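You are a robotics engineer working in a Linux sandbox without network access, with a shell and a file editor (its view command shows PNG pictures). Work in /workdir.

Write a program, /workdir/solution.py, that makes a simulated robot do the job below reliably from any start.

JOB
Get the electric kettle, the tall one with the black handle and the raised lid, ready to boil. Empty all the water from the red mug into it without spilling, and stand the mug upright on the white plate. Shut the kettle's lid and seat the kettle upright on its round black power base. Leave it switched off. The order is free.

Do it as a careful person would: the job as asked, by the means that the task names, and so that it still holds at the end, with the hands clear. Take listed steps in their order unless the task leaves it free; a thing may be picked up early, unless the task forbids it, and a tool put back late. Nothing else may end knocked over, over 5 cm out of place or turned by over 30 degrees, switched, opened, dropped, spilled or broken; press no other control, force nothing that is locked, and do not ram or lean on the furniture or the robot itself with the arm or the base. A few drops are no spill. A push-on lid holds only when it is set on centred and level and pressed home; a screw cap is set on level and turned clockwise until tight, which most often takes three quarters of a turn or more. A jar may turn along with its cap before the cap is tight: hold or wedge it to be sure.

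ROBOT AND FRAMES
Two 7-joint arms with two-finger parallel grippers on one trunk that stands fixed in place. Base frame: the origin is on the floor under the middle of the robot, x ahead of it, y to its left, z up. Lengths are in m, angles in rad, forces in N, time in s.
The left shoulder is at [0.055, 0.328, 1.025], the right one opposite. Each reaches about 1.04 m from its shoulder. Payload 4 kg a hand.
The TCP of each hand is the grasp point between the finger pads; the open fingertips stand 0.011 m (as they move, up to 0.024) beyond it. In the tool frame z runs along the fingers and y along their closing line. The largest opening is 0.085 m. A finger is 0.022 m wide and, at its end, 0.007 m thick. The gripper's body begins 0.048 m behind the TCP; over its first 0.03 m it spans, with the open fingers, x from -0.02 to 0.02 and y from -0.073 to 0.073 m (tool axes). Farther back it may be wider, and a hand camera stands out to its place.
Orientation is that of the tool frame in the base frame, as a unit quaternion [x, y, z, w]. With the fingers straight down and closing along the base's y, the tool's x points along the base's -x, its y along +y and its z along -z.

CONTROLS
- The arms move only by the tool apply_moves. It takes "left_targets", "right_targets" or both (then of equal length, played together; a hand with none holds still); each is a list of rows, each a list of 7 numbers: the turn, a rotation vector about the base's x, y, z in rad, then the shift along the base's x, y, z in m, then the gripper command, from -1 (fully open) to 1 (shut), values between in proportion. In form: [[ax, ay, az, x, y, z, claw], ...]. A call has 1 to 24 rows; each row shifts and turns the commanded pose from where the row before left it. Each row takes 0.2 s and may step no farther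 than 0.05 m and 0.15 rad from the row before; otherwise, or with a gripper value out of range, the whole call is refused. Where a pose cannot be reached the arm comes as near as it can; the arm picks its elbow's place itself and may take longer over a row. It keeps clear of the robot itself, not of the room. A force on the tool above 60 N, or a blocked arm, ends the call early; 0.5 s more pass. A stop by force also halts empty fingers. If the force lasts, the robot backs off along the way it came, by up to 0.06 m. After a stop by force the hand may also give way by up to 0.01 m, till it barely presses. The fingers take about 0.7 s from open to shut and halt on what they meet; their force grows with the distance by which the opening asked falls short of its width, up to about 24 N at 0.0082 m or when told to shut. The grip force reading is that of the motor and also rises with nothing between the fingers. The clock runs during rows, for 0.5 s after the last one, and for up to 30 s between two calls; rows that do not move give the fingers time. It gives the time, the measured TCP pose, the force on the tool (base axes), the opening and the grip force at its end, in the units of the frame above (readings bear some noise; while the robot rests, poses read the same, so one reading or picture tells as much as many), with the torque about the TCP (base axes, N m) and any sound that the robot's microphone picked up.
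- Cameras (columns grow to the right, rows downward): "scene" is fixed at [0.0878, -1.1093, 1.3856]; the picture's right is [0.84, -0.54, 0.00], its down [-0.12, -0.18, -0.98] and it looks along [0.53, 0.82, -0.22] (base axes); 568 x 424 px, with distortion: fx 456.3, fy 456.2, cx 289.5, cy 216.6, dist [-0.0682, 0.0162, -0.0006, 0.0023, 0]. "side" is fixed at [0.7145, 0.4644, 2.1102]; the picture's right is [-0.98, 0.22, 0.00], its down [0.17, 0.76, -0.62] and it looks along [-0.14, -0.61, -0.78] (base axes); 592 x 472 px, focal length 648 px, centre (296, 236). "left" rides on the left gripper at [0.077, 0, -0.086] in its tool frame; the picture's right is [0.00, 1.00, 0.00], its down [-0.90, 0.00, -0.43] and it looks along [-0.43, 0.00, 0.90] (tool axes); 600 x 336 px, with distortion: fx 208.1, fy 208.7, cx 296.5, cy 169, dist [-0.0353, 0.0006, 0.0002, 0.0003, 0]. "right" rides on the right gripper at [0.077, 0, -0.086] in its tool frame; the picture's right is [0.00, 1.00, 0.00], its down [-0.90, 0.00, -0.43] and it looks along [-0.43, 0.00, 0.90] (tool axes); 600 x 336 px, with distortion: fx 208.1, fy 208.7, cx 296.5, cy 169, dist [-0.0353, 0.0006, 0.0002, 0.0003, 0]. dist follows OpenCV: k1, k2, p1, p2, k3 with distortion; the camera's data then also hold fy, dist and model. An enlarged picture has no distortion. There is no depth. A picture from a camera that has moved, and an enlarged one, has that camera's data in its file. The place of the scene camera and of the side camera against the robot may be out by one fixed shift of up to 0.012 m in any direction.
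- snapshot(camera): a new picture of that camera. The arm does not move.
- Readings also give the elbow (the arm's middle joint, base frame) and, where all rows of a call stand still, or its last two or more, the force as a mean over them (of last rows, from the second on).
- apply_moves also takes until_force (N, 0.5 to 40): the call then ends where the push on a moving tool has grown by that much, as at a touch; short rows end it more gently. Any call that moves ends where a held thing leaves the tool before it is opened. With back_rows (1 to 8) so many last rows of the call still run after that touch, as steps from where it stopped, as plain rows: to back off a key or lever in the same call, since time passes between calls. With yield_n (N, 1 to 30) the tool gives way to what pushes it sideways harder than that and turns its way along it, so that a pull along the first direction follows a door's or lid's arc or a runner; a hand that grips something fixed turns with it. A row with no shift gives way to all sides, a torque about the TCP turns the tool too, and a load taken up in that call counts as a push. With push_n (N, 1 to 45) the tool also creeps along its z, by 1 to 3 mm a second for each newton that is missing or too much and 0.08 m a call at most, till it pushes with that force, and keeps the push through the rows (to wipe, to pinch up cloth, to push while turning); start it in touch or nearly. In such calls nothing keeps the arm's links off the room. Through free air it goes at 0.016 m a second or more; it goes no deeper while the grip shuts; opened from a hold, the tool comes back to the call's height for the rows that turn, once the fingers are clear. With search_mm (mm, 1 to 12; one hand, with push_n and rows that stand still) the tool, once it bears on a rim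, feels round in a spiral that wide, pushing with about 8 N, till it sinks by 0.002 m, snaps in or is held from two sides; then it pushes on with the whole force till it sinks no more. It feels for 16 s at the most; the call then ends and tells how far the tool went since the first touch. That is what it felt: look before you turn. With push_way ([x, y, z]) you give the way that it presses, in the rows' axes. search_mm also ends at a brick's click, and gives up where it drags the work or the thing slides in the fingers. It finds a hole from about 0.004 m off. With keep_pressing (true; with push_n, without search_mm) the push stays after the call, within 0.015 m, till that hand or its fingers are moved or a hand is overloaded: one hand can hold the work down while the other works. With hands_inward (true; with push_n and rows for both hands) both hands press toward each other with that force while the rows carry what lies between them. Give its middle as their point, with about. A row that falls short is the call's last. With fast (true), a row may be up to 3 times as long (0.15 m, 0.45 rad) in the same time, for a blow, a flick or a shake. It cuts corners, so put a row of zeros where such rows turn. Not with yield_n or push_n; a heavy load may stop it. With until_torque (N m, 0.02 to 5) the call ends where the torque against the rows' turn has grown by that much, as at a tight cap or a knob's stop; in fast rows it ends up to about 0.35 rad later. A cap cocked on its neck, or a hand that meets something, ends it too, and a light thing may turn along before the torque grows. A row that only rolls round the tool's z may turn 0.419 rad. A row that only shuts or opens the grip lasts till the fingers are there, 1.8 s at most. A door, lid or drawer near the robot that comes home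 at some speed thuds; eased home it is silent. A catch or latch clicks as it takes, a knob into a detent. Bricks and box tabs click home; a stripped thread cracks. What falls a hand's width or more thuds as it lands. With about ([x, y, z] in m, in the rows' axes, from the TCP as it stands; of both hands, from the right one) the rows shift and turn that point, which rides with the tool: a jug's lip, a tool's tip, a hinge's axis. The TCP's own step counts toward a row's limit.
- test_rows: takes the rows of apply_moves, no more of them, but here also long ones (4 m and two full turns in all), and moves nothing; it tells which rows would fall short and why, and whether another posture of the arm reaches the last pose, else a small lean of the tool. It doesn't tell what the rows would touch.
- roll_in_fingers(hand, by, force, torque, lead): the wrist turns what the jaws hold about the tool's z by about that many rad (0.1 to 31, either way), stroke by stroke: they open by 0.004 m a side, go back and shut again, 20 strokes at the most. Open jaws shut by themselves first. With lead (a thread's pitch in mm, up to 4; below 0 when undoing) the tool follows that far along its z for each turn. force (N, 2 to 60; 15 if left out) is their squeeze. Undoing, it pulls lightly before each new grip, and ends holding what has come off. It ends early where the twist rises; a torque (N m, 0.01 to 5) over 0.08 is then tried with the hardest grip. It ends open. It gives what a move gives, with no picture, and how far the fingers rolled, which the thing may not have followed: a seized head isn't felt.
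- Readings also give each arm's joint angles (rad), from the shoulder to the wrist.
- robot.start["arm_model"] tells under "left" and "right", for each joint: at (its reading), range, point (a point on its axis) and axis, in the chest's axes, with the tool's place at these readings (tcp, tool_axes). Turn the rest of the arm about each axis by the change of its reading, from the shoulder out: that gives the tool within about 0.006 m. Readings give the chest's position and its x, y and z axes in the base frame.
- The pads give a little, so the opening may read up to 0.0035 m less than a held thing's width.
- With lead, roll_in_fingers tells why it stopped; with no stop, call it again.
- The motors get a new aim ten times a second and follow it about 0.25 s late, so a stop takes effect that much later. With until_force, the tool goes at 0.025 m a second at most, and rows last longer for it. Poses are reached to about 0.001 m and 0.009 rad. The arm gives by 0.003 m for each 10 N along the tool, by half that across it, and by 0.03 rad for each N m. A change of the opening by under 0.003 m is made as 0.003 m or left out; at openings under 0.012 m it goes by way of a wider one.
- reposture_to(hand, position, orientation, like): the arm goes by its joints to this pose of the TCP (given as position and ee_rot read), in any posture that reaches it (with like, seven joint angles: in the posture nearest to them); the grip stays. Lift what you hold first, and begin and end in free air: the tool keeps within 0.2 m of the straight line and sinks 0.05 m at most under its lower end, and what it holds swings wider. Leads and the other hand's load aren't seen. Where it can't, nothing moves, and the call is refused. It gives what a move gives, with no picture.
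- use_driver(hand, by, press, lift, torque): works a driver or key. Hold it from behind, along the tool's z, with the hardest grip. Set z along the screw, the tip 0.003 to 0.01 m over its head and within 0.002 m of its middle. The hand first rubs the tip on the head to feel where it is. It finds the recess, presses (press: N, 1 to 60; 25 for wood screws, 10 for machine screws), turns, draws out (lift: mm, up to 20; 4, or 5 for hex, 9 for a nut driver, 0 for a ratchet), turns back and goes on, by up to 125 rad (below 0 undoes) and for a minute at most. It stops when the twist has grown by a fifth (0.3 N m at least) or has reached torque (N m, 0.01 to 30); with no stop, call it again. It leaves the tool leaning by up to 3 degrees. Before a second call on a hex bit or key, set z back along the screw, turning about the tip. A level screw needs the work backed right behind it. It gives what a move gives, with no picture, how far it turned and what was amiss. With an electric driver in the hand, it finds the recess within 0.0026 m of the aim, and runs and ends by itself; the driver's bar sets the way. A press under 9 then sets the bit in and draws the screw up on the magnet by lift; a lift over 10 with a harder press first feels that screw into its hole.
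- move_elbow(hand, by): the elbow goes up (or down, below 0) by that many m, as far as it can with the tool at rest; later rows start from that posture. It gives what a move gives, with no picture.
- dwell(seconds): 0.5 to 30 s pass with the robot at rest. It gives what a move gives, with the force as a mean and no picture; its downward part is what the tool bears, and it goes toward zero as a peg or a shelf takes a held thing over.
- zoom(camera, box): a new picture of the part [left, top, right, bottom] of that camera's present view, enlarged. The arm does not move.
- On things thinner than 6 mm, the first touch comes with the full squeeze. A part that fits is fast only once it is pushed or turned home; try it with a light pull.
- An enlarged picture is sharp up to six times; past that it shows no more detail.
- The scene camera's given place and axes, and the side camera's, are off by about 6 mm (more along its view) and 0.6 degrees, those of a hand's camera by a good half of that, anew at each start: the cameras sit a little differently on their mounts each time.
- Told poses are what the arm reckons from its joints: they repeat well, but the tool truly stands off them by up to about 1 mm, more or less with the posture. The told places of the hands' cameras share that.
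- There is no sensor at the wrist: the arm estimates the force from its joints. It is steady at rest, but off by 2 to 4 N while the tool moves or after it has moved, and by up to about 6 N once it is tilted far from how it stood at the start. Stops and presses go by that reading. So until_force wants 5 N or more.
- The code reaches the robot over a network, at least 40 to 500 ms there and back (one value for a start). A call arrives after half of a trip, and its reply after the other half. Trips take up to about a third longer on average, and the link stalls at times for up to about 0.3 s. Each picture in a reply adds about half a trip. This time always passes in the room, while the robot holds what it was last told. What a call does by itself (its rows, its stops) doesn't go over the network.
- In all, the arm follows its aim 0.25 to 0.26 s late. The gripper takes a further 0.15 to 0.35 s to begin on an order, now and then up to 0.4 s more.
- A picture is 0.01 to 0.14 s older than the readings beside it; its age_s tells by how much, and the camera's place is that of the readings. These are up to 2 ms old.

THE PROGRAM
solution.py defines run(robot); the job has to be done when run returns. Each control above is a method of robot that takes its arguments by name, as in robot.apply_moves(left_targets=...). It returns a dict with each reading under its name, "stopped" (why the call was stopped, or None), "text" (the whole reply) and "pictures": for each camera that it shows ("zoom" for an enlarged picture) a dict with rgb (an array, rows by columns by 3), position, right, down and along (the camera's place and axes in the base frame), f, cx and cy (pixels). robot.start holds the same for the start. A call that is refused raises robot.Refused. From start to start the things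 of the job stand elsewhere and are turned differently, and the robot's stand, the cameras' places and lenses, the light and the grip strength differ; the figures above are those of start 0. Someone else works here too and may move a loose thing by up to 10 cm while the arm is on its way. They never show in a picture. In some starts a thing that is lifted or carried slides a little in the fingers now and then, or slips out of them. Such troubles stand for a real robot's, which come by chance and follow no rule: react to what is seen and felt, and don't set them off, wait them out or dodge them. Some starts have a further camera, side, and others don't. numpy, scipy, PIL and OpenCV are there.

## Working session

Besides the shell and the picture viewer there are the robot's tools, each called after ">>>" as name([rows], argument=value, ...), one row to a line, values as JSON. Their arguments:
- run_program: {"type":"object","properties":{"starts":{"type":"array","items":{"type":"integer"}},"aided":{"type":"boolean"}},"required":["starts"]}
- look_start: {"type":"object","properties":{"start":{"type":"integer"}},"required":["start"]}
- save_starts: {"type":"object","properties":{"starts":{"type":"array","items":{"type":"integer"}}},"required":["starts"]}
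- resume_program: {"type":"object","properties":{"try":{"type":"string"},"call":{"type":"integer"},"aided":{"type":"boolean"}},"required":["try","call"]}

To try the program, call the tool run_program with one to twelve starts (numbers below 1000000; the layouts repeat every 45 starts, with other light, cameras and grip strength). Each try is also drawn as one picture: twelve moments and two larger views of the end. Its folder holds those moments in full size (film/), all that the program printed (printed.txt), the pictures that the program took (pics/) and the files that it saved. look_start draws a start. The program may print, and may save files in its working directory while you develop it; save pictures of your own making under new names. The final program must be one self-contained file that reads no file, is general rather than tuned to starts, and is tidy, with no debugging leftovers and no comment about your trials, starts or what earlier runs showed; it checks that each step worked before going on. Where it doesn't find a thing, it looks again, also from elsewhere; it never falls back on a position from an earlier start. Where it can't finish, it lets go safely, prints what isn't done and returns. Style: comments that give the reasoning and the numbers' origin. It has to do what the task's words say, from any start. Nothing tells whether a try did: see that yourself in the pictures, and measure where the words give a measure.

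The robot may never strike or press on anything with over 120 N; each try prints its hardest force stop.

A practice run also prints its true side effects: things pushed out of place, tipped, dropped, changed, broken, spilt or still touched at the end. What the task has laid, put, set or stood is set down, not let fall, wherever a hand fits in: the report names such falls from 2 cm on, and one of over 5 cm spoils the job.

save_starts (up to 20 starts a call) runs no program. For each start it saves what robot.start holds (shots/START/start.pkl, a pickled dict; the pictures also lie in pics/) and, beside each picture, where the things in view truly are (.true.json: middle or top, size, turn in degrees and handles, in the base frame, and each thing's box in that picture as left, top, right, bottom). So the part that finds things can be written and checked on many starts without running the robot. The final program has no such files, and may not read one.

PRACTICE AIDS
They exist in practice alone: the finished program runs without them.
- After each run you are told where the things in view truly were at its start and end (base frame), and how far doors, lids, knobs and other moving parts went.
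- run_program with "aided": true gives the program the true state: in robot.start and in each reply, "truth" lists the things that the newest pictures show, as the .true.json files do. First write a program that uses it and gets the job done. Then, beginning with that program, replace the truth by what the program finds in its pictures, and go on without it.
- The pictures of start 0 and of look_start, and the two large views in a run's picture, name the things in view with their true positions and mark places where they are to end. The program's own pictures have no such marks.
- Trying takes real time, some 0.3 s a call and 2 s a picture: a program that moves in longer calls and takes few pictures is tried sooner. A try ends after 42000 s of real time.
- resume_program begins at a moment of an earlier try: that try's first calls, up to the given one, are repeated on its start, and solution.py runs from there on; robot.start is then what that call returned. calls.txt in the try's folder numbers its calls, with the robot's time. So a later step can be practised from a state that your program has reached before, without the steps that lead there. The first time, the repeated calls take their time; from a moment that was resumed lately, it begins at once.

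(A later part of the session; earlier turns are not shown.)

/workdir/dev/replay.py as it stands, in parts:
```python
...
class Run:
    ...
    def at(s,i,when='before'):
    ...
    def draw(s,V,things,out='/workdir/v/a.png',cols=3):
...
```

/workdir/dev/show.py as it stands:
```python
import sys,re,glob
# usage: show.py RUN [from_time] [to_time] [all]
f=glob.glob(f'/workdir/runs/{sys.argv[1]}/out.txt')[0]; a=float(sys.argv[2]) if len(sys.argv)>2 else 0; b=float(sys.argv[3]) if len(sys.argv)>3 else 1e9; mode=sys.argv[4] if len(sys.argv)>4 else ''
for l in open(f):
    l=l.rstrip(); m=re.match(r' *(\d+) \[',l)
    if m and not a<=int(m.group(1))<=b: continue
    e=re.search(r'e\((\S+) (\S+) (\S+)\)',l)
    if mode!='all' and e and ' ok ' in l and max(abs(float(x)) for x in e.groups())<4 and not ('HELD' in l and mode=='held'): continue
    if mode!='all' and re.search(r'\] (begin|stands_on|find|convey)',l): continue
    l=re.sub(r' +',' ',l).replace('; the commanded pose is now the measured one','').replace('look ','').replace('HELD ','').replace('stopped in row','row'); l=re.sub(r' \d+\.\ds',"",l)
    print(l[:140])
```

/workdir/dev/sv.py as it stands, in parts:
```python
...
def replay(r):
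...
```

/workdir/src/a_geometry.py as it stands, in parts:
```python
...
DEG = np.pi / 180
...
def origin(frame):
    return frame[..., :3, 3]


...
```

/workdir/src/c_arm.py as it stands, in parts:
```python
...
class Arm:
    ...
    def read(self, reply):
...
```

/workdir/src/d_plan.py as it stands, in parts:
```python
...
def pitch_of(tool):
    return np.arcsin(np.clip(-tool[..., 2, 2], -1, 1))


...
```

>>> run_program(starts=[37,15,18,39,13,1,31,42,23,44,9,30], aided=true)

```text
start 37: the program ran to its end; ended at 585 s after 586 calls; force stops 0; side effects: none; picture: runs/026_start37/film.png
truly, at the start (base frame, m): mug middle [0.709, -0.194, 0.968], turned 94.0 degrees; electric kettle middle [0.571, -0.188, 1.031], turned 96.0 degrees; side plate middle [0.612, -0.656, 0.93], turned 5.0 degrees; kettle lid middle [0.569, -0.169, 1.195], turned to 81.9 degrees (shut 0.0, open 82.0); kettle base middle [0.895, -0.474, 0.931], turned -92.0 degrees; cross-head screwdriver middle [0.6, 0.53, 0.934], turned 86.0 degrees; kettle switch middle [0.564, -0.122, 0.942], turned to -0.0 degrees (shut 0.0, open 14.0); blanking cap middle [0.67, 0.32, 0.944], turned -90.0 degrees; gas union middle [0.67, 0.32, 0.935], turned -90.0 degrees; hob screw middle [0.64, 0.19, 0.928], turned -90.0 degrees; hob screw middle [0.662, 0.132, 0.923], turned 47.0 degrees; hob screw middle [0.636, 0.1, 0.923], turned -87.0 degrees; pliers middle [0.671, 0.548, 0.928], turned -81.0 degrees; detail brush middle [0.74, 0.365, 0.928], turned -114.0 degrees; tool drawer middle [0.565, 0.169, 0.774], slid to 0.0 (shut 0.0, open 0.42)
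truly, at the end (base frame, m): mug middle [0.609, -0.642, 0.974], turned 103.0 degrees; electric kettle middle [0.877, -0.443, 1.047], turned 119.0 degrees; side plate middle [0.612, -0.656, 0.93], turned 5.0 degrees; kettle lid middle [0.89, -0.469, 1.155], turned to -0.0 degrees (shut 0.0, open 82.0); kettle base middle [0.895, -0.474, 0.931], turned -92.0 degrees; blanking cap middle [0.67, 0.32, 0.944], turned -90.0 degrees; cross-head screwdriver middle [0.6, 0.53, 0.934], turned 86.0 degrees
truly, parts that move: kettle lid turns from 0 (shut) to 82 (open) degrees: 81.9 at the start, -0 to 81.9 on the way, -0 at the end; kettle switch turns from 0 (shut) to 14 (open) degrees: -0 at the start, -0 to -0 on the way, 0 at the end; tool drawer slides from 0 (shut) to 420 (open) mm: 0 at the start, 0 to 0 on the way, 0 at the end; extension switch turns from -10 (shut) to 10 (open) degrees: 10 at the start, 10 to 10 on the way, 10 at the end

start 15: the program ran to its end; ended at 488 s after 531 calls; force stops 0; side effects: none; picture: runs/026_start15/film.png
truly, at the start (base frame, m): mug middle [0.444, -0.227, 0.967], turned 90.0 degrees; electric kettle middle [0.606, 0.004, 1.031], turned 123.0 degrees; side plate middle [0.476, -0.476, 0.93], turned -179.0 degrees; kettle lid middle [0.595, 0.02, 1.195], turned to 81.9 degrees (shut 0.0, open 82.0); kettle base middle [0.765, -0.332, 0.942], turned 55.0 degrees; hob screw middle [0.536, 0.3, 0.923], turned -87.0 degrees; hob screw middle [0.54, 0.39, 0.928], turned -90.0 degrees; hob screw middle [0.562, 0.332, 0.923], turned 47.0 degrees; insulating tape middle [0.55, 0.17, 0.929], turned -90.0 degrees; blanking cap middle [0.57, 0.52, 0.944], turned -90.0 degrees; gas union middle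 [0.57, 0.52, 0.935], turned -90.0 degrees; screw dish middle [0.67, 0.37, 0.933], turned -90.0 degrees; hob screw middle [0.674, 0.385, 0.927], turned 48.0 degrees; tool drawer middle [0.465, 0.369, 0.774], slid to 0.0 (shut 0.0, open 0.42); kettle switch middle [0.57, 0.06, 0.942], turned to 0.0 degrees (shut 0.0, open 14.0); cooker knob middle [0.675, 0.2, 0.931], turned 178.0 degrees
truly, at the end (base frame, m): mug middle [0.458, -0.476, 0.974], turned 179.0 degrees; electric kettle middle [0.736, -0.306, 1.049], turned 126.0 degrees; side plate middle [0.476, -0.476, 0.93], turned -179.0 degrees; kettle lid middle [0.745, -0.331, 1.158], turned to -0.0 degrees (shut 0.0, open 82.0); kettle base middle [0.766, -0.333, 0.936], turned 53.0 degrees; microwave door middle [0.575, -0.863, 1.11], turned to 0.0 degrees (shut 0.0, open 95.0); hob screw middle [0.562, 0.332, 0.923], turned 47.0 degrees; hob screw middle [0.536, 0.3, 0.923], turned -87.0 degrees; blanking cap middle [0.57, 0.52, 0.944], turned -90.0 degrees
truly, parts that move: kettle lid turns from 0 (shut) to 82 (open) degrees: 81.9 at the start, -0 to 81.9 on the way, -0 at the end; tool drawer slides from 0 (shut) to 420 (open) mm: 0 at the start, 0 to 0 on the way, 0 at the end; kettle switch turns from 0 (shut) to 14 (open) degrees: 0 at the start, 0 to 0 on the way, 0 at the end; microwave door turns from 0 (shut) to 95 (open) degrees: 0 at the start, 0 to 0 on the way, 0 at the end; extension switch turns from -10 (shut) to 10 (open) degrees: 10 at the start, 10 to 10 on the way, 10 at the end

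start 18: the program ran to its end; ended at 390 s after 447 calls; force stops 0; side effects: none; picture: runs/026_start18/film.png
truly, at the start (base frame, m): mug middle [0.601, -0.254, 0.967], turned 49.0 degrees; electric kettle middle [0.647, -0.017, 1.031], turned 9.0 degrees; side plate middle [0.71, -0.486, 0.93], turned -4.0 degrees; kettle lid middle [0.666, -0.013, 1.195], turned to 81.9 degrees (shut 0.0, open 82.0); kettle base middle [0.841, -0.248, 0.937], turned 116.0 degrees; hob screw middle [0.686, 0.35, 0.923], turned -87.0 degrees; hob screw middle [0.69, 0.44, 0.928], turned -90.0 degrees; hob screw middle [0.712, 0.382, 0.923], turned 47.0 degrees; insulating tape middle [0.7, 0.22, 0.929], turned -90.0 degrees; tool drawer middle [0.615, 0.419, 0.774], slid to 0.0 (shut 0.0, open 0.42)
truly, at the end (base frame, m): mug middle [0.695, -0.492, 0.974], turned -160.0 degrees; electric kettle middle [0.825, -0.223, 1.05], turned 107.0 degrees; side plate middle [0.71, -0.486, 0.93], turned -4.0 degrees; kettle lid middle [0.83, -0.254, 1.157], turned to -0.0 degrees (shut 0.0, open 82.0); kettle base middle [0.84, -0.249, 0.934], turned 117.0 degrees; pan support middle [0.215, -0.771, 1.053], turned -127.0 degrees; microwave door middle [0.725, -0.813, 1.11], turned to 0.0 degrees (shut 0.0, open 95.0)
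truly, parts that move: kettle lid turns from 0 (shut) to 82 (open) degrees: 81.9 at the start, -0 to 82 on the way, -0 at the end; tool drawer slides from 0 (shut) to 420 (open) mm: 0 at the start, 0 to 0 on the way, 0 at the end; microwave door turns from 0 (shut) to 95 (open) degrees: 0 at the start, 0 to 0 on the way, 0 at the end; kettle switch turns from 0 (shut) to 14 (open) degrees: -0 at the start, -0 to -0 on the way, -0 at the end; extension switch turns from -10 (shut) to 10 (open) degrees: 10 at the start, 10 to 10 on the way, 10 at the end

start 39: the program ran to its end; ended at 437 s after 473 calls; force stops 0; side effects: none; picture: runs/026_start39/film.png
truly, at the start (base frame, m): mug middle [0.457, -0.091, 0.967], turned -90.0 degrees; electric kettle middle [0.58, -0.012, 1.031], turned -90.0 degrees; side plate middle [0.509, -0.326, 0.93], turned 176.0 degrees; kettle lid middle [0.581, -0.032, 1.195], turned to 81.9 degrees (shut 0.0, open 82.0); kettle base middle [0.756, -0.326, 0.942], turned 66.0 degrees; hob screw middle [0.536, 0.3, 0.923], turned -87.0 degrees; hob screw middle [0.54, 0.39, 0.928], turned -90.0 degrees; hob screw middle [0.562, 0.332, 0.923], turned 47.0 degrees; insulating tape middle [0.55, 0.17, 0.929], turned -90.0 degrees; hob screw middle [0.654, 0.37, 0.932], turned -90.0 degrees; screw dish middle [0.67, 0.37, 0.933], turned -90.0 degrees; hob screw middle [0.68, 0.356, 0.932], turned -90.0 degrees; hob screw middle [0.674, 0.385, 0.927], turned 48.0 degrees; tool drawer middle [0.465, 0.369, 0.774], slid to 0.0 (shut 0.0, open 0.42); kettle switch middle [0.58, -0.079, 0.942], turned to -0.0 degrees (shut 0.0, open 14.0); cooker knob middle [0.675, 0.2, 0.931], turned 178.0 degrees
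truly, at the end (base frame, m): mug middle [0.515, -0.343, 0.974], turned -71.0 degrees; electric kettle middle [0.731, -0.358, 1.049], turned -129.0 degrees; side plate middle [0.509, -0.326, 0.93], turned 176.0 degrees; kettle lid middle [0.745, -0.343, 1.159], turned to -0.0 degrees (shut 0.0, open 82.0); kettle base middle [0.758, -0.327, 0.937], turned 65.0 degrees; microwave door middle [0.575, -0.863, 1.11], turned to 0.0 degrees (shut 0.0, open 95.0); blanking cap middle [0.57, 0.52, 0.944], turned -90.0 degrees
truly, parts that move: kettle lid turns from 0 (shut) to 82 (open) degrees: 81.9 at the start, -0 to 82 on the way, -0 at the end; tool drawer slides from 0 (shut) to 420 (open) mm: 0 at the start, 0 to 0 on the way, 0 at the end; kettle switch turns from 0 (shut) to 14 (open) degrees: -0 at the start, -0 to -0 on the way, -0 at the end; microwave door turns from 0 (shut) to 95 (open) degrees: 0 at the start, 0 to 0 on the way, 0 at the end; extension switch turns from -10 (shut) to 10 (open) degrees: 10 at the start, 10 to 10 on the way, 10 at the end

start 13: the program ran to its end; ended at 455 s after 341 calls; force stops 0; side effects: mug broken; bit~0/0 is still touched; bit~0/3 is still touched; bit~0/4 is still touched; mug was dropped, not set down; picture: runs/026_start13/film.png
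truly, at the start (base frame, m): mug middle [0.53, -0.262, 0.967], turned -95.0 degrees; electric kettle middle [0.552, -0.035, 1.031], turned -94.0 degrees; side plate middle [0.514, -0.522, 0.93], turned -161.0 degrees; kettle lid middle [0.551, -0.055, 1.195], turned to 81.9 degrees (shut 0.0, open 82.0); kettle base middle [0.711, -0.387, 0.937], turned 100.0 degrees; hob screw middle [0.54, 0.34, 0.928], turned -90.0 degrees; hob screw middle [0.536, 0.25, 0.923], turned -87.0 degrees; hob screw middle [0.562, 0.282, 0.923], turned 47.0 degrees; blanking cap middle [0.57, 0.47, 0.944], turned -90.0 degrees; gas union middle [0.57, 0.47, 0.935], turned -90.0 degrees; insulating tape middle [0.55, 0.12, 0.929], turned -90.0 degrees; kettle switch middle [0.547, -0.102, 0.942], turned to -0.0 degrees (shut 0.0, open 14.0); screw dish middle [0.67, 0.32, 0.933], turned -90.0 degrees; hob screw middle [0.674, 0.335, 0.927], turned 48.0 degrees; hob screw middle [0.68, 0.306, 0.932], turned -90.0 degrees; tool drawer middle [0.465, 0.319, 0.774], slid to 0.0 (shut 0.0, open 0.42)
truly, at the end (base frame, m): mug middle [8.041, -46.431, -59.977], turned 111.0 degrees; electric kettle middle [0.58, -0.032, 1.031], turned -25.0 degrees; side plate middle [0.504, -0.51, 0.93], turned -166.0 degrees; kettle lid middle [0.598, -0.04, 1.195], turned to 81.8 degrees (shut 0.0, open 82.0); kettle base middle [0.711, -0.387, 0.937], turned 100.0 degrees; blanking cap middle [0.57, 0.47, 0.944], turned -90.0 degrees; gas union middle [0.57, 0.47, 0.935], turned -90.0 degrees
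truly, parts that move: kettle lid turns from 0 (shut) to 82 (open) degrees: 81.9 at the start, 81.8 to 81.9 on the way, 81.8 at the end; kettle switch turns from 0 (shut) to 14 (open) degrees: -0 at the start, -0 to -0 on the way, 0 at the end; tool drawer slides from 0 (shut) to 420 (open) mm: 0 at the start, 0 to 0 on the way, 0 at the end; microwave door turns from 0 (shut) to 95 (open) degrees: 0 at the start, 0 to 0 on the way, 0 at the end

start 1: the program ran to its end; ended at 571 s after 448 calls; force stops 0; side effects: none; picture: runs/026_start1/film.png
truly, at the start (base frame, m): mug middle [0.465, -0.202, 0.967], turned -165.0 degrees; electric kettle middle [0.538, -0.034, 1.031], turned -167.0 degrees; side plate middle [0.511, -0.388, 0.93], turned -175.0 degrees; kettle lid middle [0.519, -0.039, 1.195], turned to 81.9 degrees (shut 0.0, open 82.0); kettle base middle [0.713, -0.412, 0.939], turned -131.0 degrees; hob screw middle [0.536, 0.3, 0.923], turned -87.0 degrees; hob screw middle [0.54, 0.39, 0.928], turned -90.0 degrees; hob screw middle [0.562, 0.332, 0.923], turned 47.0 degrees; insulating tape middle [0.55, 0.17, 0.929], turned -90.0 degrees; blanking cap middle [0.57, 0.52, 0.944], turned -90.0 degrees; gas union middle [0.57, 0.52, 0.935], turned -90.0 degrees; kettle cord middle [0.666, -0.298, 0.946]; hob screw middle [0.654, 0.37, 0.932], turned -90.0 degrees; kettle switch middle [0.472, -0.049, 0.942], turned to -0.0 degrees (shut 0.0, open 14.0); screw dish middle [0.67, 0.37, 0.933], turned -90.0 degrees; hob screw middle [0.68, 0.356, 0.932], turned -90.0 degrees
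truly, at the end (base frame, m): mug middle [0.508, -0.421, 0.974], turned -70.0 degrees; electric kettle middle [0.735, -0.393, 1.053], turned 73.0 degrees; side plate middle [0.511, -0.388, 0.93], turned -175.0 degrees; kettle lid middle [0.735, -0.425, 1.16], turned to -0.0 degrees (shut 0.0, open 82.0); kettle base middle [0.715, -0.414, 0.938], turned -129.0 degrees; microwave door middle [0.575, -0.863, 1.11], turned to 0.0 degrees (shut 0.0, open 95.0); hob screw middle [0.562, 0.332, 0.923], turned 47.0 degrees; blanking cap middle [0.57, 0.52, 0.944], turned -90.0 degrees
truly, parts that move: kettle lid turns from 0 (shut) to 82 (open) degrees: 81.9 at the start, -0 to 81.9 on the way, -0 at the end; kettle switch turns from 0 (shut) to 14 (open) degrees: -0 at the start, -0 to -0 on the way, 0 at the end; tool drawer slides from 0 (shut) to 420 (open) mm: 0 at the start, 0 to 0 on the way, 0 at the end; microwave door turns from 0 (shut) to 95 (open) degrees: 0 at the start, 0 to 0 on the way, 0 at the end; extension switch turns from -10 (shut) to 10 (open) degrees: 10 at the start, 10 to 10 on the way, 10 at the end

start 31: the program ran to its end; ended at 437 s after 434 calls; force stops 0; side effects: none; picture: runs/026_start31/film.png
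truly, at the start (base frame, m): mug middle [0.619, -0.193, 0.967], turned -14.0 degrees; electric kettle middle [0.643, 0.055, 1.031], turned -96.0 degrees; side plate middle [0.648, -0.395, 0.93], turned 78.0 degrees; kettle lid middle [0.642, 0.036, 1.195], turned to 81.9 degrees (shut 0.0, open 82.0); kettle base middle [0.898, -0.369, 0.934], turned 124.0 degrees; hob screw middle [0.686, 0.35, 0.923], turned -87.0 degrees; hob screw middle [0.712, 0.382, 0.923], turned 47.0 degrees; insulating tape middle [0.7, 0.22, 0.929], turned -90.0 degrees; tool drawer middle [0.615, 0.419, 0.774], slid to 0.0 (shut 0.0, open 0.42)
truly, at the end (base frame, m): mug middle [0.634, -0.383, 0.974], turned 140.0 degrees; electric kettle middle [0.883, -0.394, 1.047], turned -119.0 degrees; side plate middle [0.648, -0.395, 0.93], turned 78.0 degrees; kettle lid middle [0.897, -0.369, 1.155], turned to -0.0 degrees (shut 0.0, open 82.0); kettle base middle [0.899, -0.369, 0.931], turned 123.0 degrees; pan support middle [0.215, -0.771, 1.053], turned -127.0 degrees; microwave door middle [0.725, -0.813, 1.11], turned to 0.0 degrees (shut 0.0, open 95.0)
truly, parts that move: kettle lid turns from 0 (shut) to 82 (open) degrees: 81.9 at the start, -0 to 81.9 on the way, -0 at the end; tool drawer slides from 0 (shut) to 420 (open) mm: 0 at the start, 0 to 0 on the way, 0 at the end; microwave door turns from 0 (shut) to 95 (open) degrees: 0 at the start, 0 to 0 on the way, 0 at the end; kettle switch turns from 0 (shut) to 14 (open) degrees: -0 at the start, -0 to -0 on the way, 0 at the end; extension switch turns from -10 (shut) to 10 (open) degrees: 10 at the start, 10 to 10 on the way, 10 at the end

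start 42: the program ran to its end; ended at 336 s after 395 calls; force stops 0; side effects: none; picture: runs/026_start42/film.png
truly, at the start (base frame, m): mug middle [0.489, -0.332, 0.967], turned -162.0 degrees; electric kettle middle [0.558, -0.108, 1.031], turned 39.0 degrees; side plate middle [0.52, -0.52, 0.93], turned -90.0 degrees; kettle lid middle [0.573, -0.095, 1.195], turned to 81.9 degrees (shut 0.0, open 82.0); kettle base middle [0.745, -0.583, 0.931], turned -43.0 degrees; hob screw middle [0.54, 0.29, 0.928], turned -90.0 degrees; blanking cap middle [0.57, 0.42, 0.944], turned -90.0 degrees; gas union middle [0.57, 0.42, 0.935], turned -90.0 degrees; hob screw middle [0.536, 0.2, 0.923], turned -87.0 degrees; hob screw middle [0.562, 0.232, 0.923], turned 47.0 degrees; cross-head screwdriver middle [0.5, 0.63, 0.934], turned 86.0 degrees; hob screw middle [0.654, 0.27, 0.932], turned -90.0 degrees; screw dish middle [0.67, 0.27, 0.933], turned -90.0 degrees; hob screw middle [0.674, 0.285, 0.927], turned 48.0 degrees; detail brush middle [0.64, 0.465, 0.928], turned -114.0 degrees; kettle cord middle [0.681, -0.394, 0.927]
truly, at the end (base frame, m): mug middle [0.52, -0.51, 0.974], turned -171.0 degrees; electric kettle middle [0.755, -0.553, 1.047], turned 69.0 degrees; side plate middle [0.52, -0.52, 0.93], turned -90.0 degrees; kettle lid middle [0.744, -0.58, 1.155], turned to -0.0 degrees (shut 0.0, open 82.0); kettle base middle [0.745, -0.583, 0.931], turned -43.0 degrees; blanking cap middle [0.57, 0.42, 0.944], turned -90.0 degrees; gas union middle [0.57, 0.42, 0.935], turned -90.0 degrees
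truly, parts that move: kettle lid turns from 0 (shut) to 82 (open) degrees: 81.9 at the start, -0 to 81.9 on the way, -0 at the end; tool drawer slides from 0 (shut) to 420 (open) mm: 0 at the start, 0 to 0 on the way, 0 at the end; kettle switch turns from 0 (shut) to 14 (open) degrees: -0 at the start, -0 to -0 on the way, 0 at the end; microwave door turns from 0 (shut) to 95 (open) degrees: 0 at the start, 0 to 0 on the way, 0 at the end; extension switch turns from -10 (shut) to 10 (open) degrees: 10 at the start, 10 to 10 on the way, 10 at the end

start 23: the program ran to its end; ended at 1067 s after 886 calls; force stops 0; side effects: none; picture: runs/026_start23/film.png
truly, at the start (base frame, m): mug middle [0.531, -0.365, 0.967], turned 129.0 degrees; electric kettle middle [0.613, -0.04, 1.031], turned -107.0 degrees; side plate middle [0.648, -0.597, 0.93], turned 167.0 degrees; kettle lid middle [0.608, -0.059, 1.195], turned to 81.9 degrees (shut 0.0, open 82.0); kettle base middle [0.815, -0.404, 0.935], turned 160.0 degrees; hob screw middle [0.59, 0.34, 0.928], turned -90.0 degrees; hob screw middle [0.586, 0.25, 0.923], turned -87.0 degrees; hob screw middle [0.612, 0.282, 0.923], turned 47.0 degrees; blanking cap middle [0.62, 0.47, 0.944], turned -90.0 degrees; gas union middle [0.62, 0.47, 0.935], turned -90.0 degrees; kettle switch middle [0.594, -0.104, 0.942], turned to -0.0 degrees (shut 0.0, open 14.0); insulating tape middle [0.6, 0.12, 0.929], turned -90.0 degrees; tool drawer middle [0.515, 0.319, 0.774], slid to 0.0 (shut 0.0, open 0.42); cross-head screwdriver middle [0.55, 0.68, 0.934], turned 86.0 degrees; screw dish middle [0.72, 0.32, 0.933], turned -90.0 degrees; hob screw middle [0.724, 0.335, 0.927], turned 48.0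 degrees
truly, at the end (base frame, m): mug middle [0.646, -0.614, 0.974], turned -100.0 degrees; electric kettle middle [0.793, -0.385, 1.06], turned 136.0 degrees; side plate middle [0.648, -0.597, 0.93], turned 167.0 degrees; kettle lid middle [0.817, -0.406, 1.167], turned to -0.0 degrees (shut 0.0, open 82.0); kettle base middle [0.813, -0.406, 0.931], turned 160.0 degrees; blanking cap middle [0.62, 0.47, 0.944], turned -90.0 degrees
truly, parts that move: kettle lid turns from 0 (shut) to 82 (open) degrees: 81.9 at the start, -0 to 81.9 on the way, -0 at the end; kettle switch turns from 0 (shut) to 14 (open) degrees: -0 at the start, -0 to -0 on the way, 0 at the end; tool drawer slides from 0 (shut) to 420 (open) mm: 0 at the start, 0 to 0 on the way, 0 at the end; extension switch turns from -10 (shut) to 10 (open) degrees: 10 at the start, 10 to 10 on the way, 10 at the end; microwave door turns from 0 (shut) to 95 (open) degrees: 0 at the start, 0 to 0 on the way, 0 at the end; microwave level dial turns from 0 (shut) to 180 (open) degrees: 180 at the start, 180 to 180 on the way, 180 at the end; microwave time dial turns from 0 (shut) to 300 (open) degrees: 0 at the start, 0 to 0 on the way, 0 at the end

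start 44: the program ran to its end; ended at 387 s after 449 calls; force stops 0; side effects: none; picture: runs/026_start44/film.png
truly, at the start (base frame, m): mug middle [0.53, -0.248, 0.967], turned -90.0 degrees; electric kettle middle [0.651, -0.052, 1.031], turned 47.0 degrees; side plate middle [0.55, -0.439, 0.93], turned -169.0 degrees; kettle lid middle [0.664, -0.038, 1.195], turned to 81.9 degrees (shut 0.0, open 82.0); kettle base middle [0.788, -0.52, 0.932], turned 27.0 degrees; hob screw middle [0.59, 0.34, 0.928], turned -90.0 degrees; hob screw middle [0.586, 0.25, 0.923], turned -87.0 degrees; hob screw middle [0.612, 0.282, 0.923], turned 47.0 degrees; blanking cap middle [0.62, 0.47, 0.944], turned -90.0 degrees; gas union middle [0.62, 0.47, 0.935], turned -90.0 degrees; insulating tape middle [0.6, 0.12, 0.929], turned -90.0 degrees; tool drawer middle [0.515, 0.319, 0.774], slid to 0.0 (shut 0.0, open 0.42); cross-head screwdriver middle [0.55, 0.68, 0.934], turned 86.0 degrees; screw dish middle [0.72, 0.32, 0.933], turned -90.0 degrees; hob screw middle [0.724, 0.335, 0.927], turned 48.0 degrees; detail brush middle [0.69, 0.515, 0.928], turned -114.0 degrees
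truly, at the end (base frame, m): mug middle [0.533, -0.442, 0.974], turned -169.0 degrees; electric kettle middle [0.776, -0.488, 1.047], turned 107.0 degrees; side plate middle [0.55, -0.439, 0.93], turned -169.0 degrees; kettle lid middle [0.783, -0.516, 1.155], turned to -0.0 degrees (shut 0.0, open 82.0); kettle base middle [0.788, -0.52, 0.931], turned 27.0 degrees; blanking cap middle [0.62, 0.47, 0.944], turned -90.0 degrees
truly, parts that move: kettle lid turns from 0 (shut) to 82 (open) degrees: 81.9 at the start, -0 to 81.9 on the way, -0 at the end; tool drawer slides from 0 (shut) to 420 (open) mm: 0 at the start, 0 to 0 on the way, 0 at the end; kettle switch turns from 0 (shut) to 14 (open) degrees: 0 at the start, 0 to 0 on the way, 0 at the end; extension switch turns from -10 (shut) to 10 (open) degrees: 10 at the start, 10 to 10 on the way, 10 at the end

start 9: the program ran to its end; ended at 398 s after 371 calls; force stops 0; side effects: none; picture: runs/026_start9/film.png
truly, at the start (base frame, m): mug middle [0.517, -0.263, 0.967], turned 3.0 degrees; electric kettle middle [0.58, -0.013, 1.031], turned -105.0 degrees; side plate middle [0.557, -0.507, 0.93], turned 25.0 degrees; kettle lid middle [0.575, -0.032, 1.195], turned to 81.9 degrees (shut 0.0, open 82.0); kettle base middle [0.803, -0.379, 0.931], turned 3.0 degrees; hob screw middle [0.586, 0.3, 0.923], turned -87.0 degrees; hob screw middle [0.59, 0.39, 0.928], turned -90.0 degrees; hob screw middle [0.612, 0.332, 0.923], turned 47.0 degrees; insulating tape middle [0.6, 0.17, 0.929], turned -90.0 degrees; kettle switch middle [0.563, -0.078, 0.942], turned to -0.0 degrees (shut 0.0, open 14.0); tool drawer middle [0.515, 0.369, 0.774], slid to 0.0 (shut 0.0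, open 0.42); screw dish middle [0.72, 0.37, 0.933], turned -90.0 degrees; hob screw middle [0.73, 0.356, 0.932], turned -90.0 degrees; hob screw middle [0.724, 0.385, 0.927], turned 48.0 degrees; kettle cord middle [0.734, -0.262, 0.928]; cooker knob middle [0.725, 0.2, 0.931], turned 178.0 degrees
truly, at the end (base frame, m): mug middle [0.557, -0.524, 0.974], turned -90.0 degrees; electric kettle middle [0.778, -0.359, 1.047], turned 139.0 degrees; side plate middle [0.557, -0.507, 0.93], turned 25.0 degrees; kettle lid middle [0.8, -0.378, 1.155], turned to -0.0 degrees (shut 0.0, open 82.0); kettle base middle [0.803, -0.379, 0.931], turned 3.0 degrees; microwave door middle [0.625, -0.863, 1.11], turned to 0.0 degrees (shut 0.0, open 95.0)
truly, parts that move: kettle lid turns from 0 (shut) to 82 (open) degrees: 81.9 at the start, -0 to 81.9 on the way, -0 at the end; kettle switch turns from 0 (shut) to 14 (open) degrees: -0 at the start, -0 to -0 on the way, 0 at the end; tool drawer slides from 0 (shut) to 420 (open) mm: 0 at the start, 0 to 0 on the way, 0 at the end; microwave door turns from 0 (shut) to 95 (open) degrees: 0 at the start, 0 to 0 on the way, 0 at the end; extension switch turns from -10 (shut) to 10 (open) degrees: 10 at the start, 10 to 10 on the way, 10 at the end

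start 30: the program ran to its end; ended at 411 s after 432 calls; force stops 0; side effects: none; picture: runs/026_start30/film.png
truly, at the start (base frame, m): mug middle [0.673, -0.142, 0.967], turned -99.0 degrees; electric kettle middle [0.675, 0.06, 1.031], turned -10.0 degrees; side plate middle [0.638, -0.405, 0.93], turned 18.0 degrees; kettle lid middle [0.694, 0.057, 1.195], turned to 81.9 degrees (shut 0.0, open 82.0); kettle base middle [0.885, -0.441, 0.932], turned 148.0 degrees; hob screw middle [0.686, 0.35, 0.923], turned -87.0 degrees; insulating tape middle [0.7, 0.22, 0.929], turned -90.0 degrees; tool drawer middle [0.615, 0.419, 0.774], slid to 0.0 (shut 0.0, open 0.42)
truly, at the end (base frame, m): mug middle [0.626, -0.392, 0.974], turned 131.0 degrees; electric kettle middle [0.859, -0.458, 1.047], turned -137.0 degrees; side plate middle [0.638, -0.405, 0.93], turned 18.0 degrees; kettle lid middle [0.881, -0.439, 1.155], turned to -0.0 degrees (shut 0.0, open 82.0); kettle base middle [0.884, -0.44, 0.931], turned 148.0 degrees; pan support middle [0.215, -0.771, 1.053], turned -127.0 degrees; microwave door middle [0.725, -0.813, 1.11], turned to 0.0 degrees (shut 0.0, open 95.0)
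truly, parts that move: kettle lid turns from 0 (shut) to 82 (open) degrees: 81.9 at the start, -0 to 81.9 on the way, -0 at the end; tool drawer slides from 0 (shut) to 420 (open) mm: 0 at the start, 0 to 0 on the way, 0 at the end; microwave door turns from 0 (shut) to 95 (open) degrees: 0 at the start, 0 to 0 on the way, 0 at the end; kettle switch turns from 0 (shut) to 14 (open) degrees: -0 at the start, -0 to -0 on the way, 0 at the end; extension switch turns from -10 (shut) to 10 (open) degrees: 10 at the start, 10 to 10 on the way, 10 at the end
```

```bash
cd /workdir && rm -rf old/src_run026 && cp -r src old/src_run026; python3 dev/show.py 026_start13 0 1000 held
```

```text
 40 [41/32] trusted ['scene', 'right', 'left', 'side']
 40 [41/32] spot [0. 0. 0.]
 40 [41/32] empty_mug
 40 [65/56] swivel kettle
 40 [65/56] plan right cost 0.7 az -0 pitch 40
 139 [90/72] release right F [ 2. -4. 3.] gap 0.0256
 148 [96/76] exit 0.5 [-0.033 -0.098 0.037]
 160 [107/84] swivel mug
 160 [107/84] plan right cost 0.9 az 85 pitch 89
 210 [131/100] release right F [ 1. 1. -0.] gap 0.0771
 215 [136/103] exit 0.2 [-0.035 0.004 0.035]
 224 [147/111] plan right cost 3.2 az 80 pitch 25
 270 [170/127] lift right F [3. 0. 4.] gap 0.0127
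 272 [175/131] mug ok a0.76/398 e(-2 0 0) y172/172 t6/6 gap0.0120 F[ 1. 2. -4.] #32
 276 [180/135] mug ok a0.77/409 e(-1 1 0) y172/172 t0/0 gap0.0120 F[ 2. -0. -4.] #33
 276 [180/135] go_on 1.8
 285 [186/139] mug ok a0.74/439 e(-1 0 -0) y171/171 t14/14 gap0.0116 F[ 2. 1. -4.] #34
 285 [190/143] RETRY the mug has slid in the fingers [ 2. 1. -4.] 0.0116
 285 [190/143] empty_mug
 285 [190/143] go_on 0.7
 294 [196/147] mug ok a0.74/460 e(-0 0 -0) y171/171 t0/0 gap0.0116 F[ 2. 0. -3.] #36
 304 [205/155] mug ok a0.80/461 e(-1 0 0) y-166/-166 t3/3 gap0.0112 F[ 2. 1. -3.] #38
 314 [214/163] mug ok a0.82/436 e(-1 1 0) y-163/-163 t28/28 gap0.0112 F[ 1. 0. -4.] #40
 314 [218/167] end pose: tilt 112 yaw -159 [-0.085 0.008 0.307] q [-0.7 0.8 -1.2 1.6 2.2 -1.2 -1.4]
 314 [222/171] lid True 81.8 #42
 326 [228/175] mug ok a0.60/266 e(-1 0 0) y-50/-49 t111/111 gap0.0112 F[ 3. 0. -2.] #43
 337 [230/175] place_mug
 337 [230/175] go_on none
 337 [230/175] put_back right F [ 2. 2. -1.] gap 0.0112
 350 [233/175] release right F [2. 0. 0.] gap 0.0108
 351 [253/194] identify mug NOT SEEN a0.14/224 e(-77 -36 -8) y-14/168 t0/10 #45
 351 [253/194] mug NOT SEEN a0.14/224 e(1 3 6) y169/168 t16/10 #46
 351 [253/194] exit 1.2 [-0.009 -0.048 0.008]
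 368 [275/214] identify mug NOT SEEN a0.10/448 e(-21 76 -12) y-2/-171 t0/16 #48
 368 [275/214] mug NOT SEEN a0.10/448 e(13 33 2) y169/-171 t16/16 #49
 385 [276/214] RETRY no way found to carry it on [ 2. 1. -3.] 0.0248
 385 [276/214] place_mug
 385 [292/230] identify mug NOT SEEN a0.14/327 e(-119 -45 -326) y41/171 t0/38 #51
 385 [292/230] mug NOT SEEN a0.14/327 e(21 43 -312) y169/171 t16/38 #52
 385 [292/230] RETRY the mug is not to be seen [ 2. 1. -3.] 0.0248
 404 [300/234] > appl heard: crash, thud
 408 [313/245] identify mug NOT SEEN a0.11/392 e(-7737 46198 60944) y-62/111 t0/76 #56
 447 [341/262] identify mug NOT SEEN a0.11/392 e(-7737 46199 60945) y-62/111 t0/76 #60
Not done: place mug, shut lid, seat kettle (the mug was not found).
 447 [341/262] end
```

View /workdir/runs/026_start13/film.png

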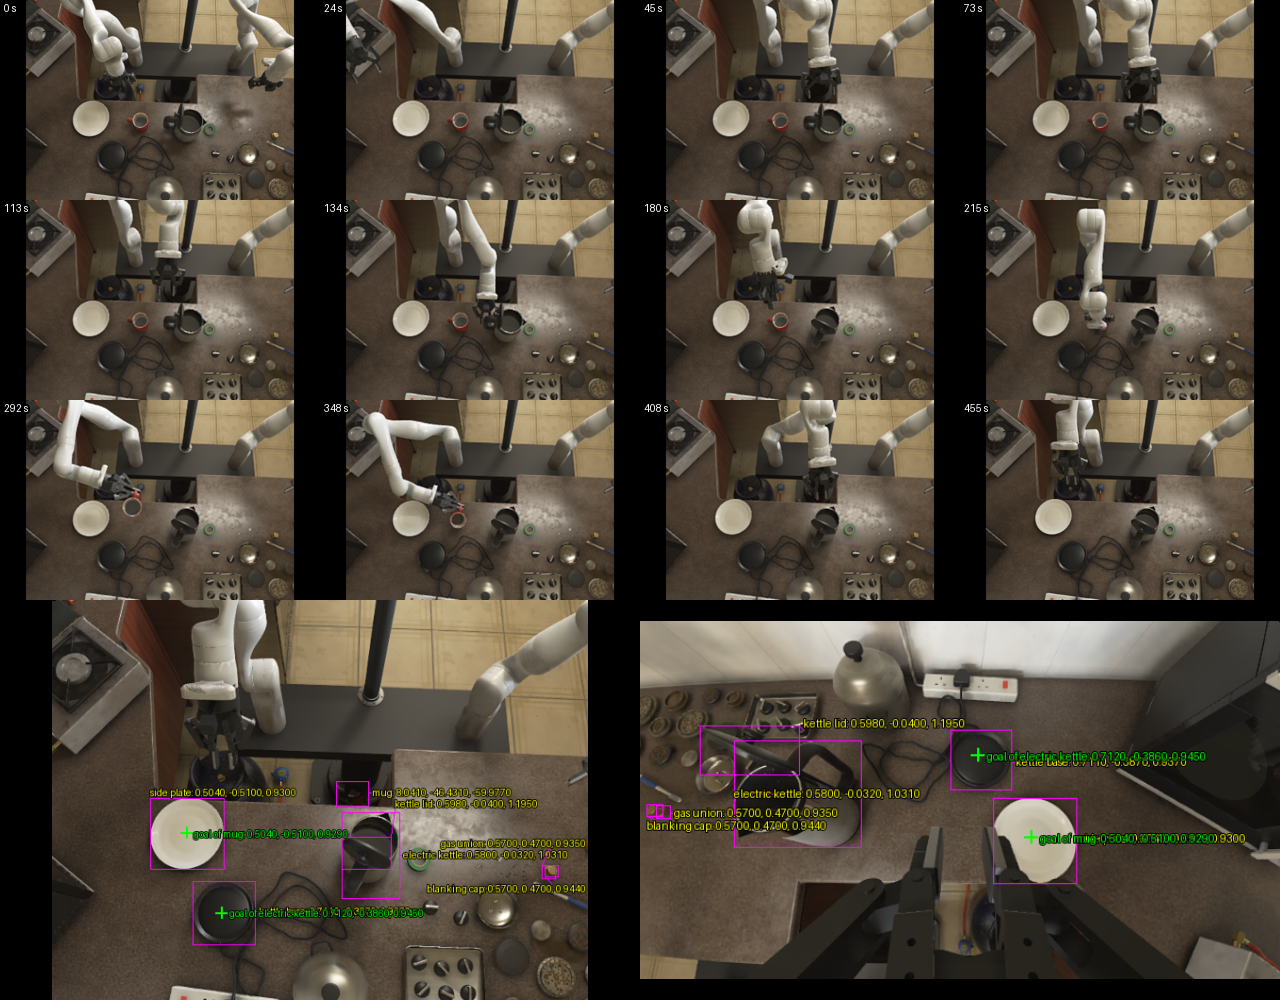

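```bash
cd /workdir && sed -n '228,236p' runs/026_start13/calls.txt | cut -c1-220; cat > v/q13.py <<'EOF'
exec(open('/workdir/dev/replay.py').read())
r=Run('026_start13')
for i in (31,32,33,34,36,43,45,46,48,49):
    e=r.LOG[i]; a=e['before']['arms']['right']; T=e['T']
    print(i,e['what'],e['thing'],e['first'],e['last'],origin(a[0]),'pitch %.0f roll %.0f'%(pitch_of(a[0])/DEG,np.arcsin(a[0][2,1])/DEG),a[1].round(2),T['mug']['centre'],T['mug']['tilt'],T['side plate']['centre'])
e,V=r.at(46); r.draw(V[:4],[r.by['mug']],cols=2)
EOF
python3 v/q13.py
```

```text
228 328.5 s zoom
229 331.2 s dwell
230 336.9 s apply_moves
231 342.7 s apply_moves
232 347.9 s apply_moves
233 349.8 s apply_moves
234 351.2 s apply_moves
235 351.6 s zoom
236 352.1 s zoom
31 look mug 124 127 [ 0.452 -0.291  0.998] pitch 25 roll -0 [-1.22  0.81 -0.98  1.9   2.6  -1.03 -1.05] [0.513, -0.244, 0.967] 0 [0.514, -0.522, 0.93]
32 look mug 128 131 [ 0.459 -0.25   0.993] pitch 25 roll -0 [-1.16  0.83 -1.02  1.95  2.57 -0.91 -1.07] [0.511, -0.252, 0.98] 6 [0.514, -0.522, 0.93]
33 look mug 132 135 [ 0.456 -0.256  0.993] pitch 19 roll 2 [-1.21  0.93 -1.04  1.98  2.55 -0.9  -0.96] [0.508, -0.257, 0.982] 0 [0.514, -0.522, 0.93]
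34 look mug 136 139 [ 0.456 -0.256  1.222] pitch 19 roll 2 [-1.37  0.55 -1.27  1.64  2.4  -1.35 -1.38] [0.506, -0.257, 1.207] 14 [0.514, -0.522, 0.93]
36 look mug 144 147 [ 0.442 -0.26   1.2  ] pitch 11 roll 14 [-1.49  0.64 -1.34  1.84  2.33 -1.21 -1.02] [0.494, -0.261, 1.196] 0 [0.514, -0.522, 0.93]
43 look mug 172 175 [ 0.532 -0.048  1.266] pitch -17 roll -73 [-0.66  0.83 -1.08  1.71  1.73 -1.11 -2.49] [0.516, -0.023, 1.224] 111 [0.514, -0.522, 0.93]
45 identify mug 188 194 [ 0.455 -0.256  0.997] pitch 19 roll 2 [-1.21  0.92 -1.03  1.97  2.53 -0.92 -0.95] [0.503, -0.261, 0.975] 10 [0.514, -0.522, 0.93]
46 look mug 176 194 [ 0.455 -0.256  0.997] pitch 19 roll 2 [-1.21  0.92 -1.03  1.97  2.53 -0.92 -0.95] [0.503, -0.261, 0.975] 10 [0.514, -0.522, 0.93]
48 identify mug 207 214 [ 0.446 -0.304  1.005] pitch 19 roll 2 [-1.29  0.9  -1.    1.9   2.59 -1.06 -0.97] [0.491, -0.291, 0.979] 16 [0.514, -0.522, 0.93]
49 look mug 195 214 [ 0.446 -0.304  1.005] pitch 19 roll 2 [-1.29  0.9  -1.    1.9   2.59 -1.06 -0.97] [0.491, -0.291, 0.979] 16 [0.514, -0.522, 0.93]
```

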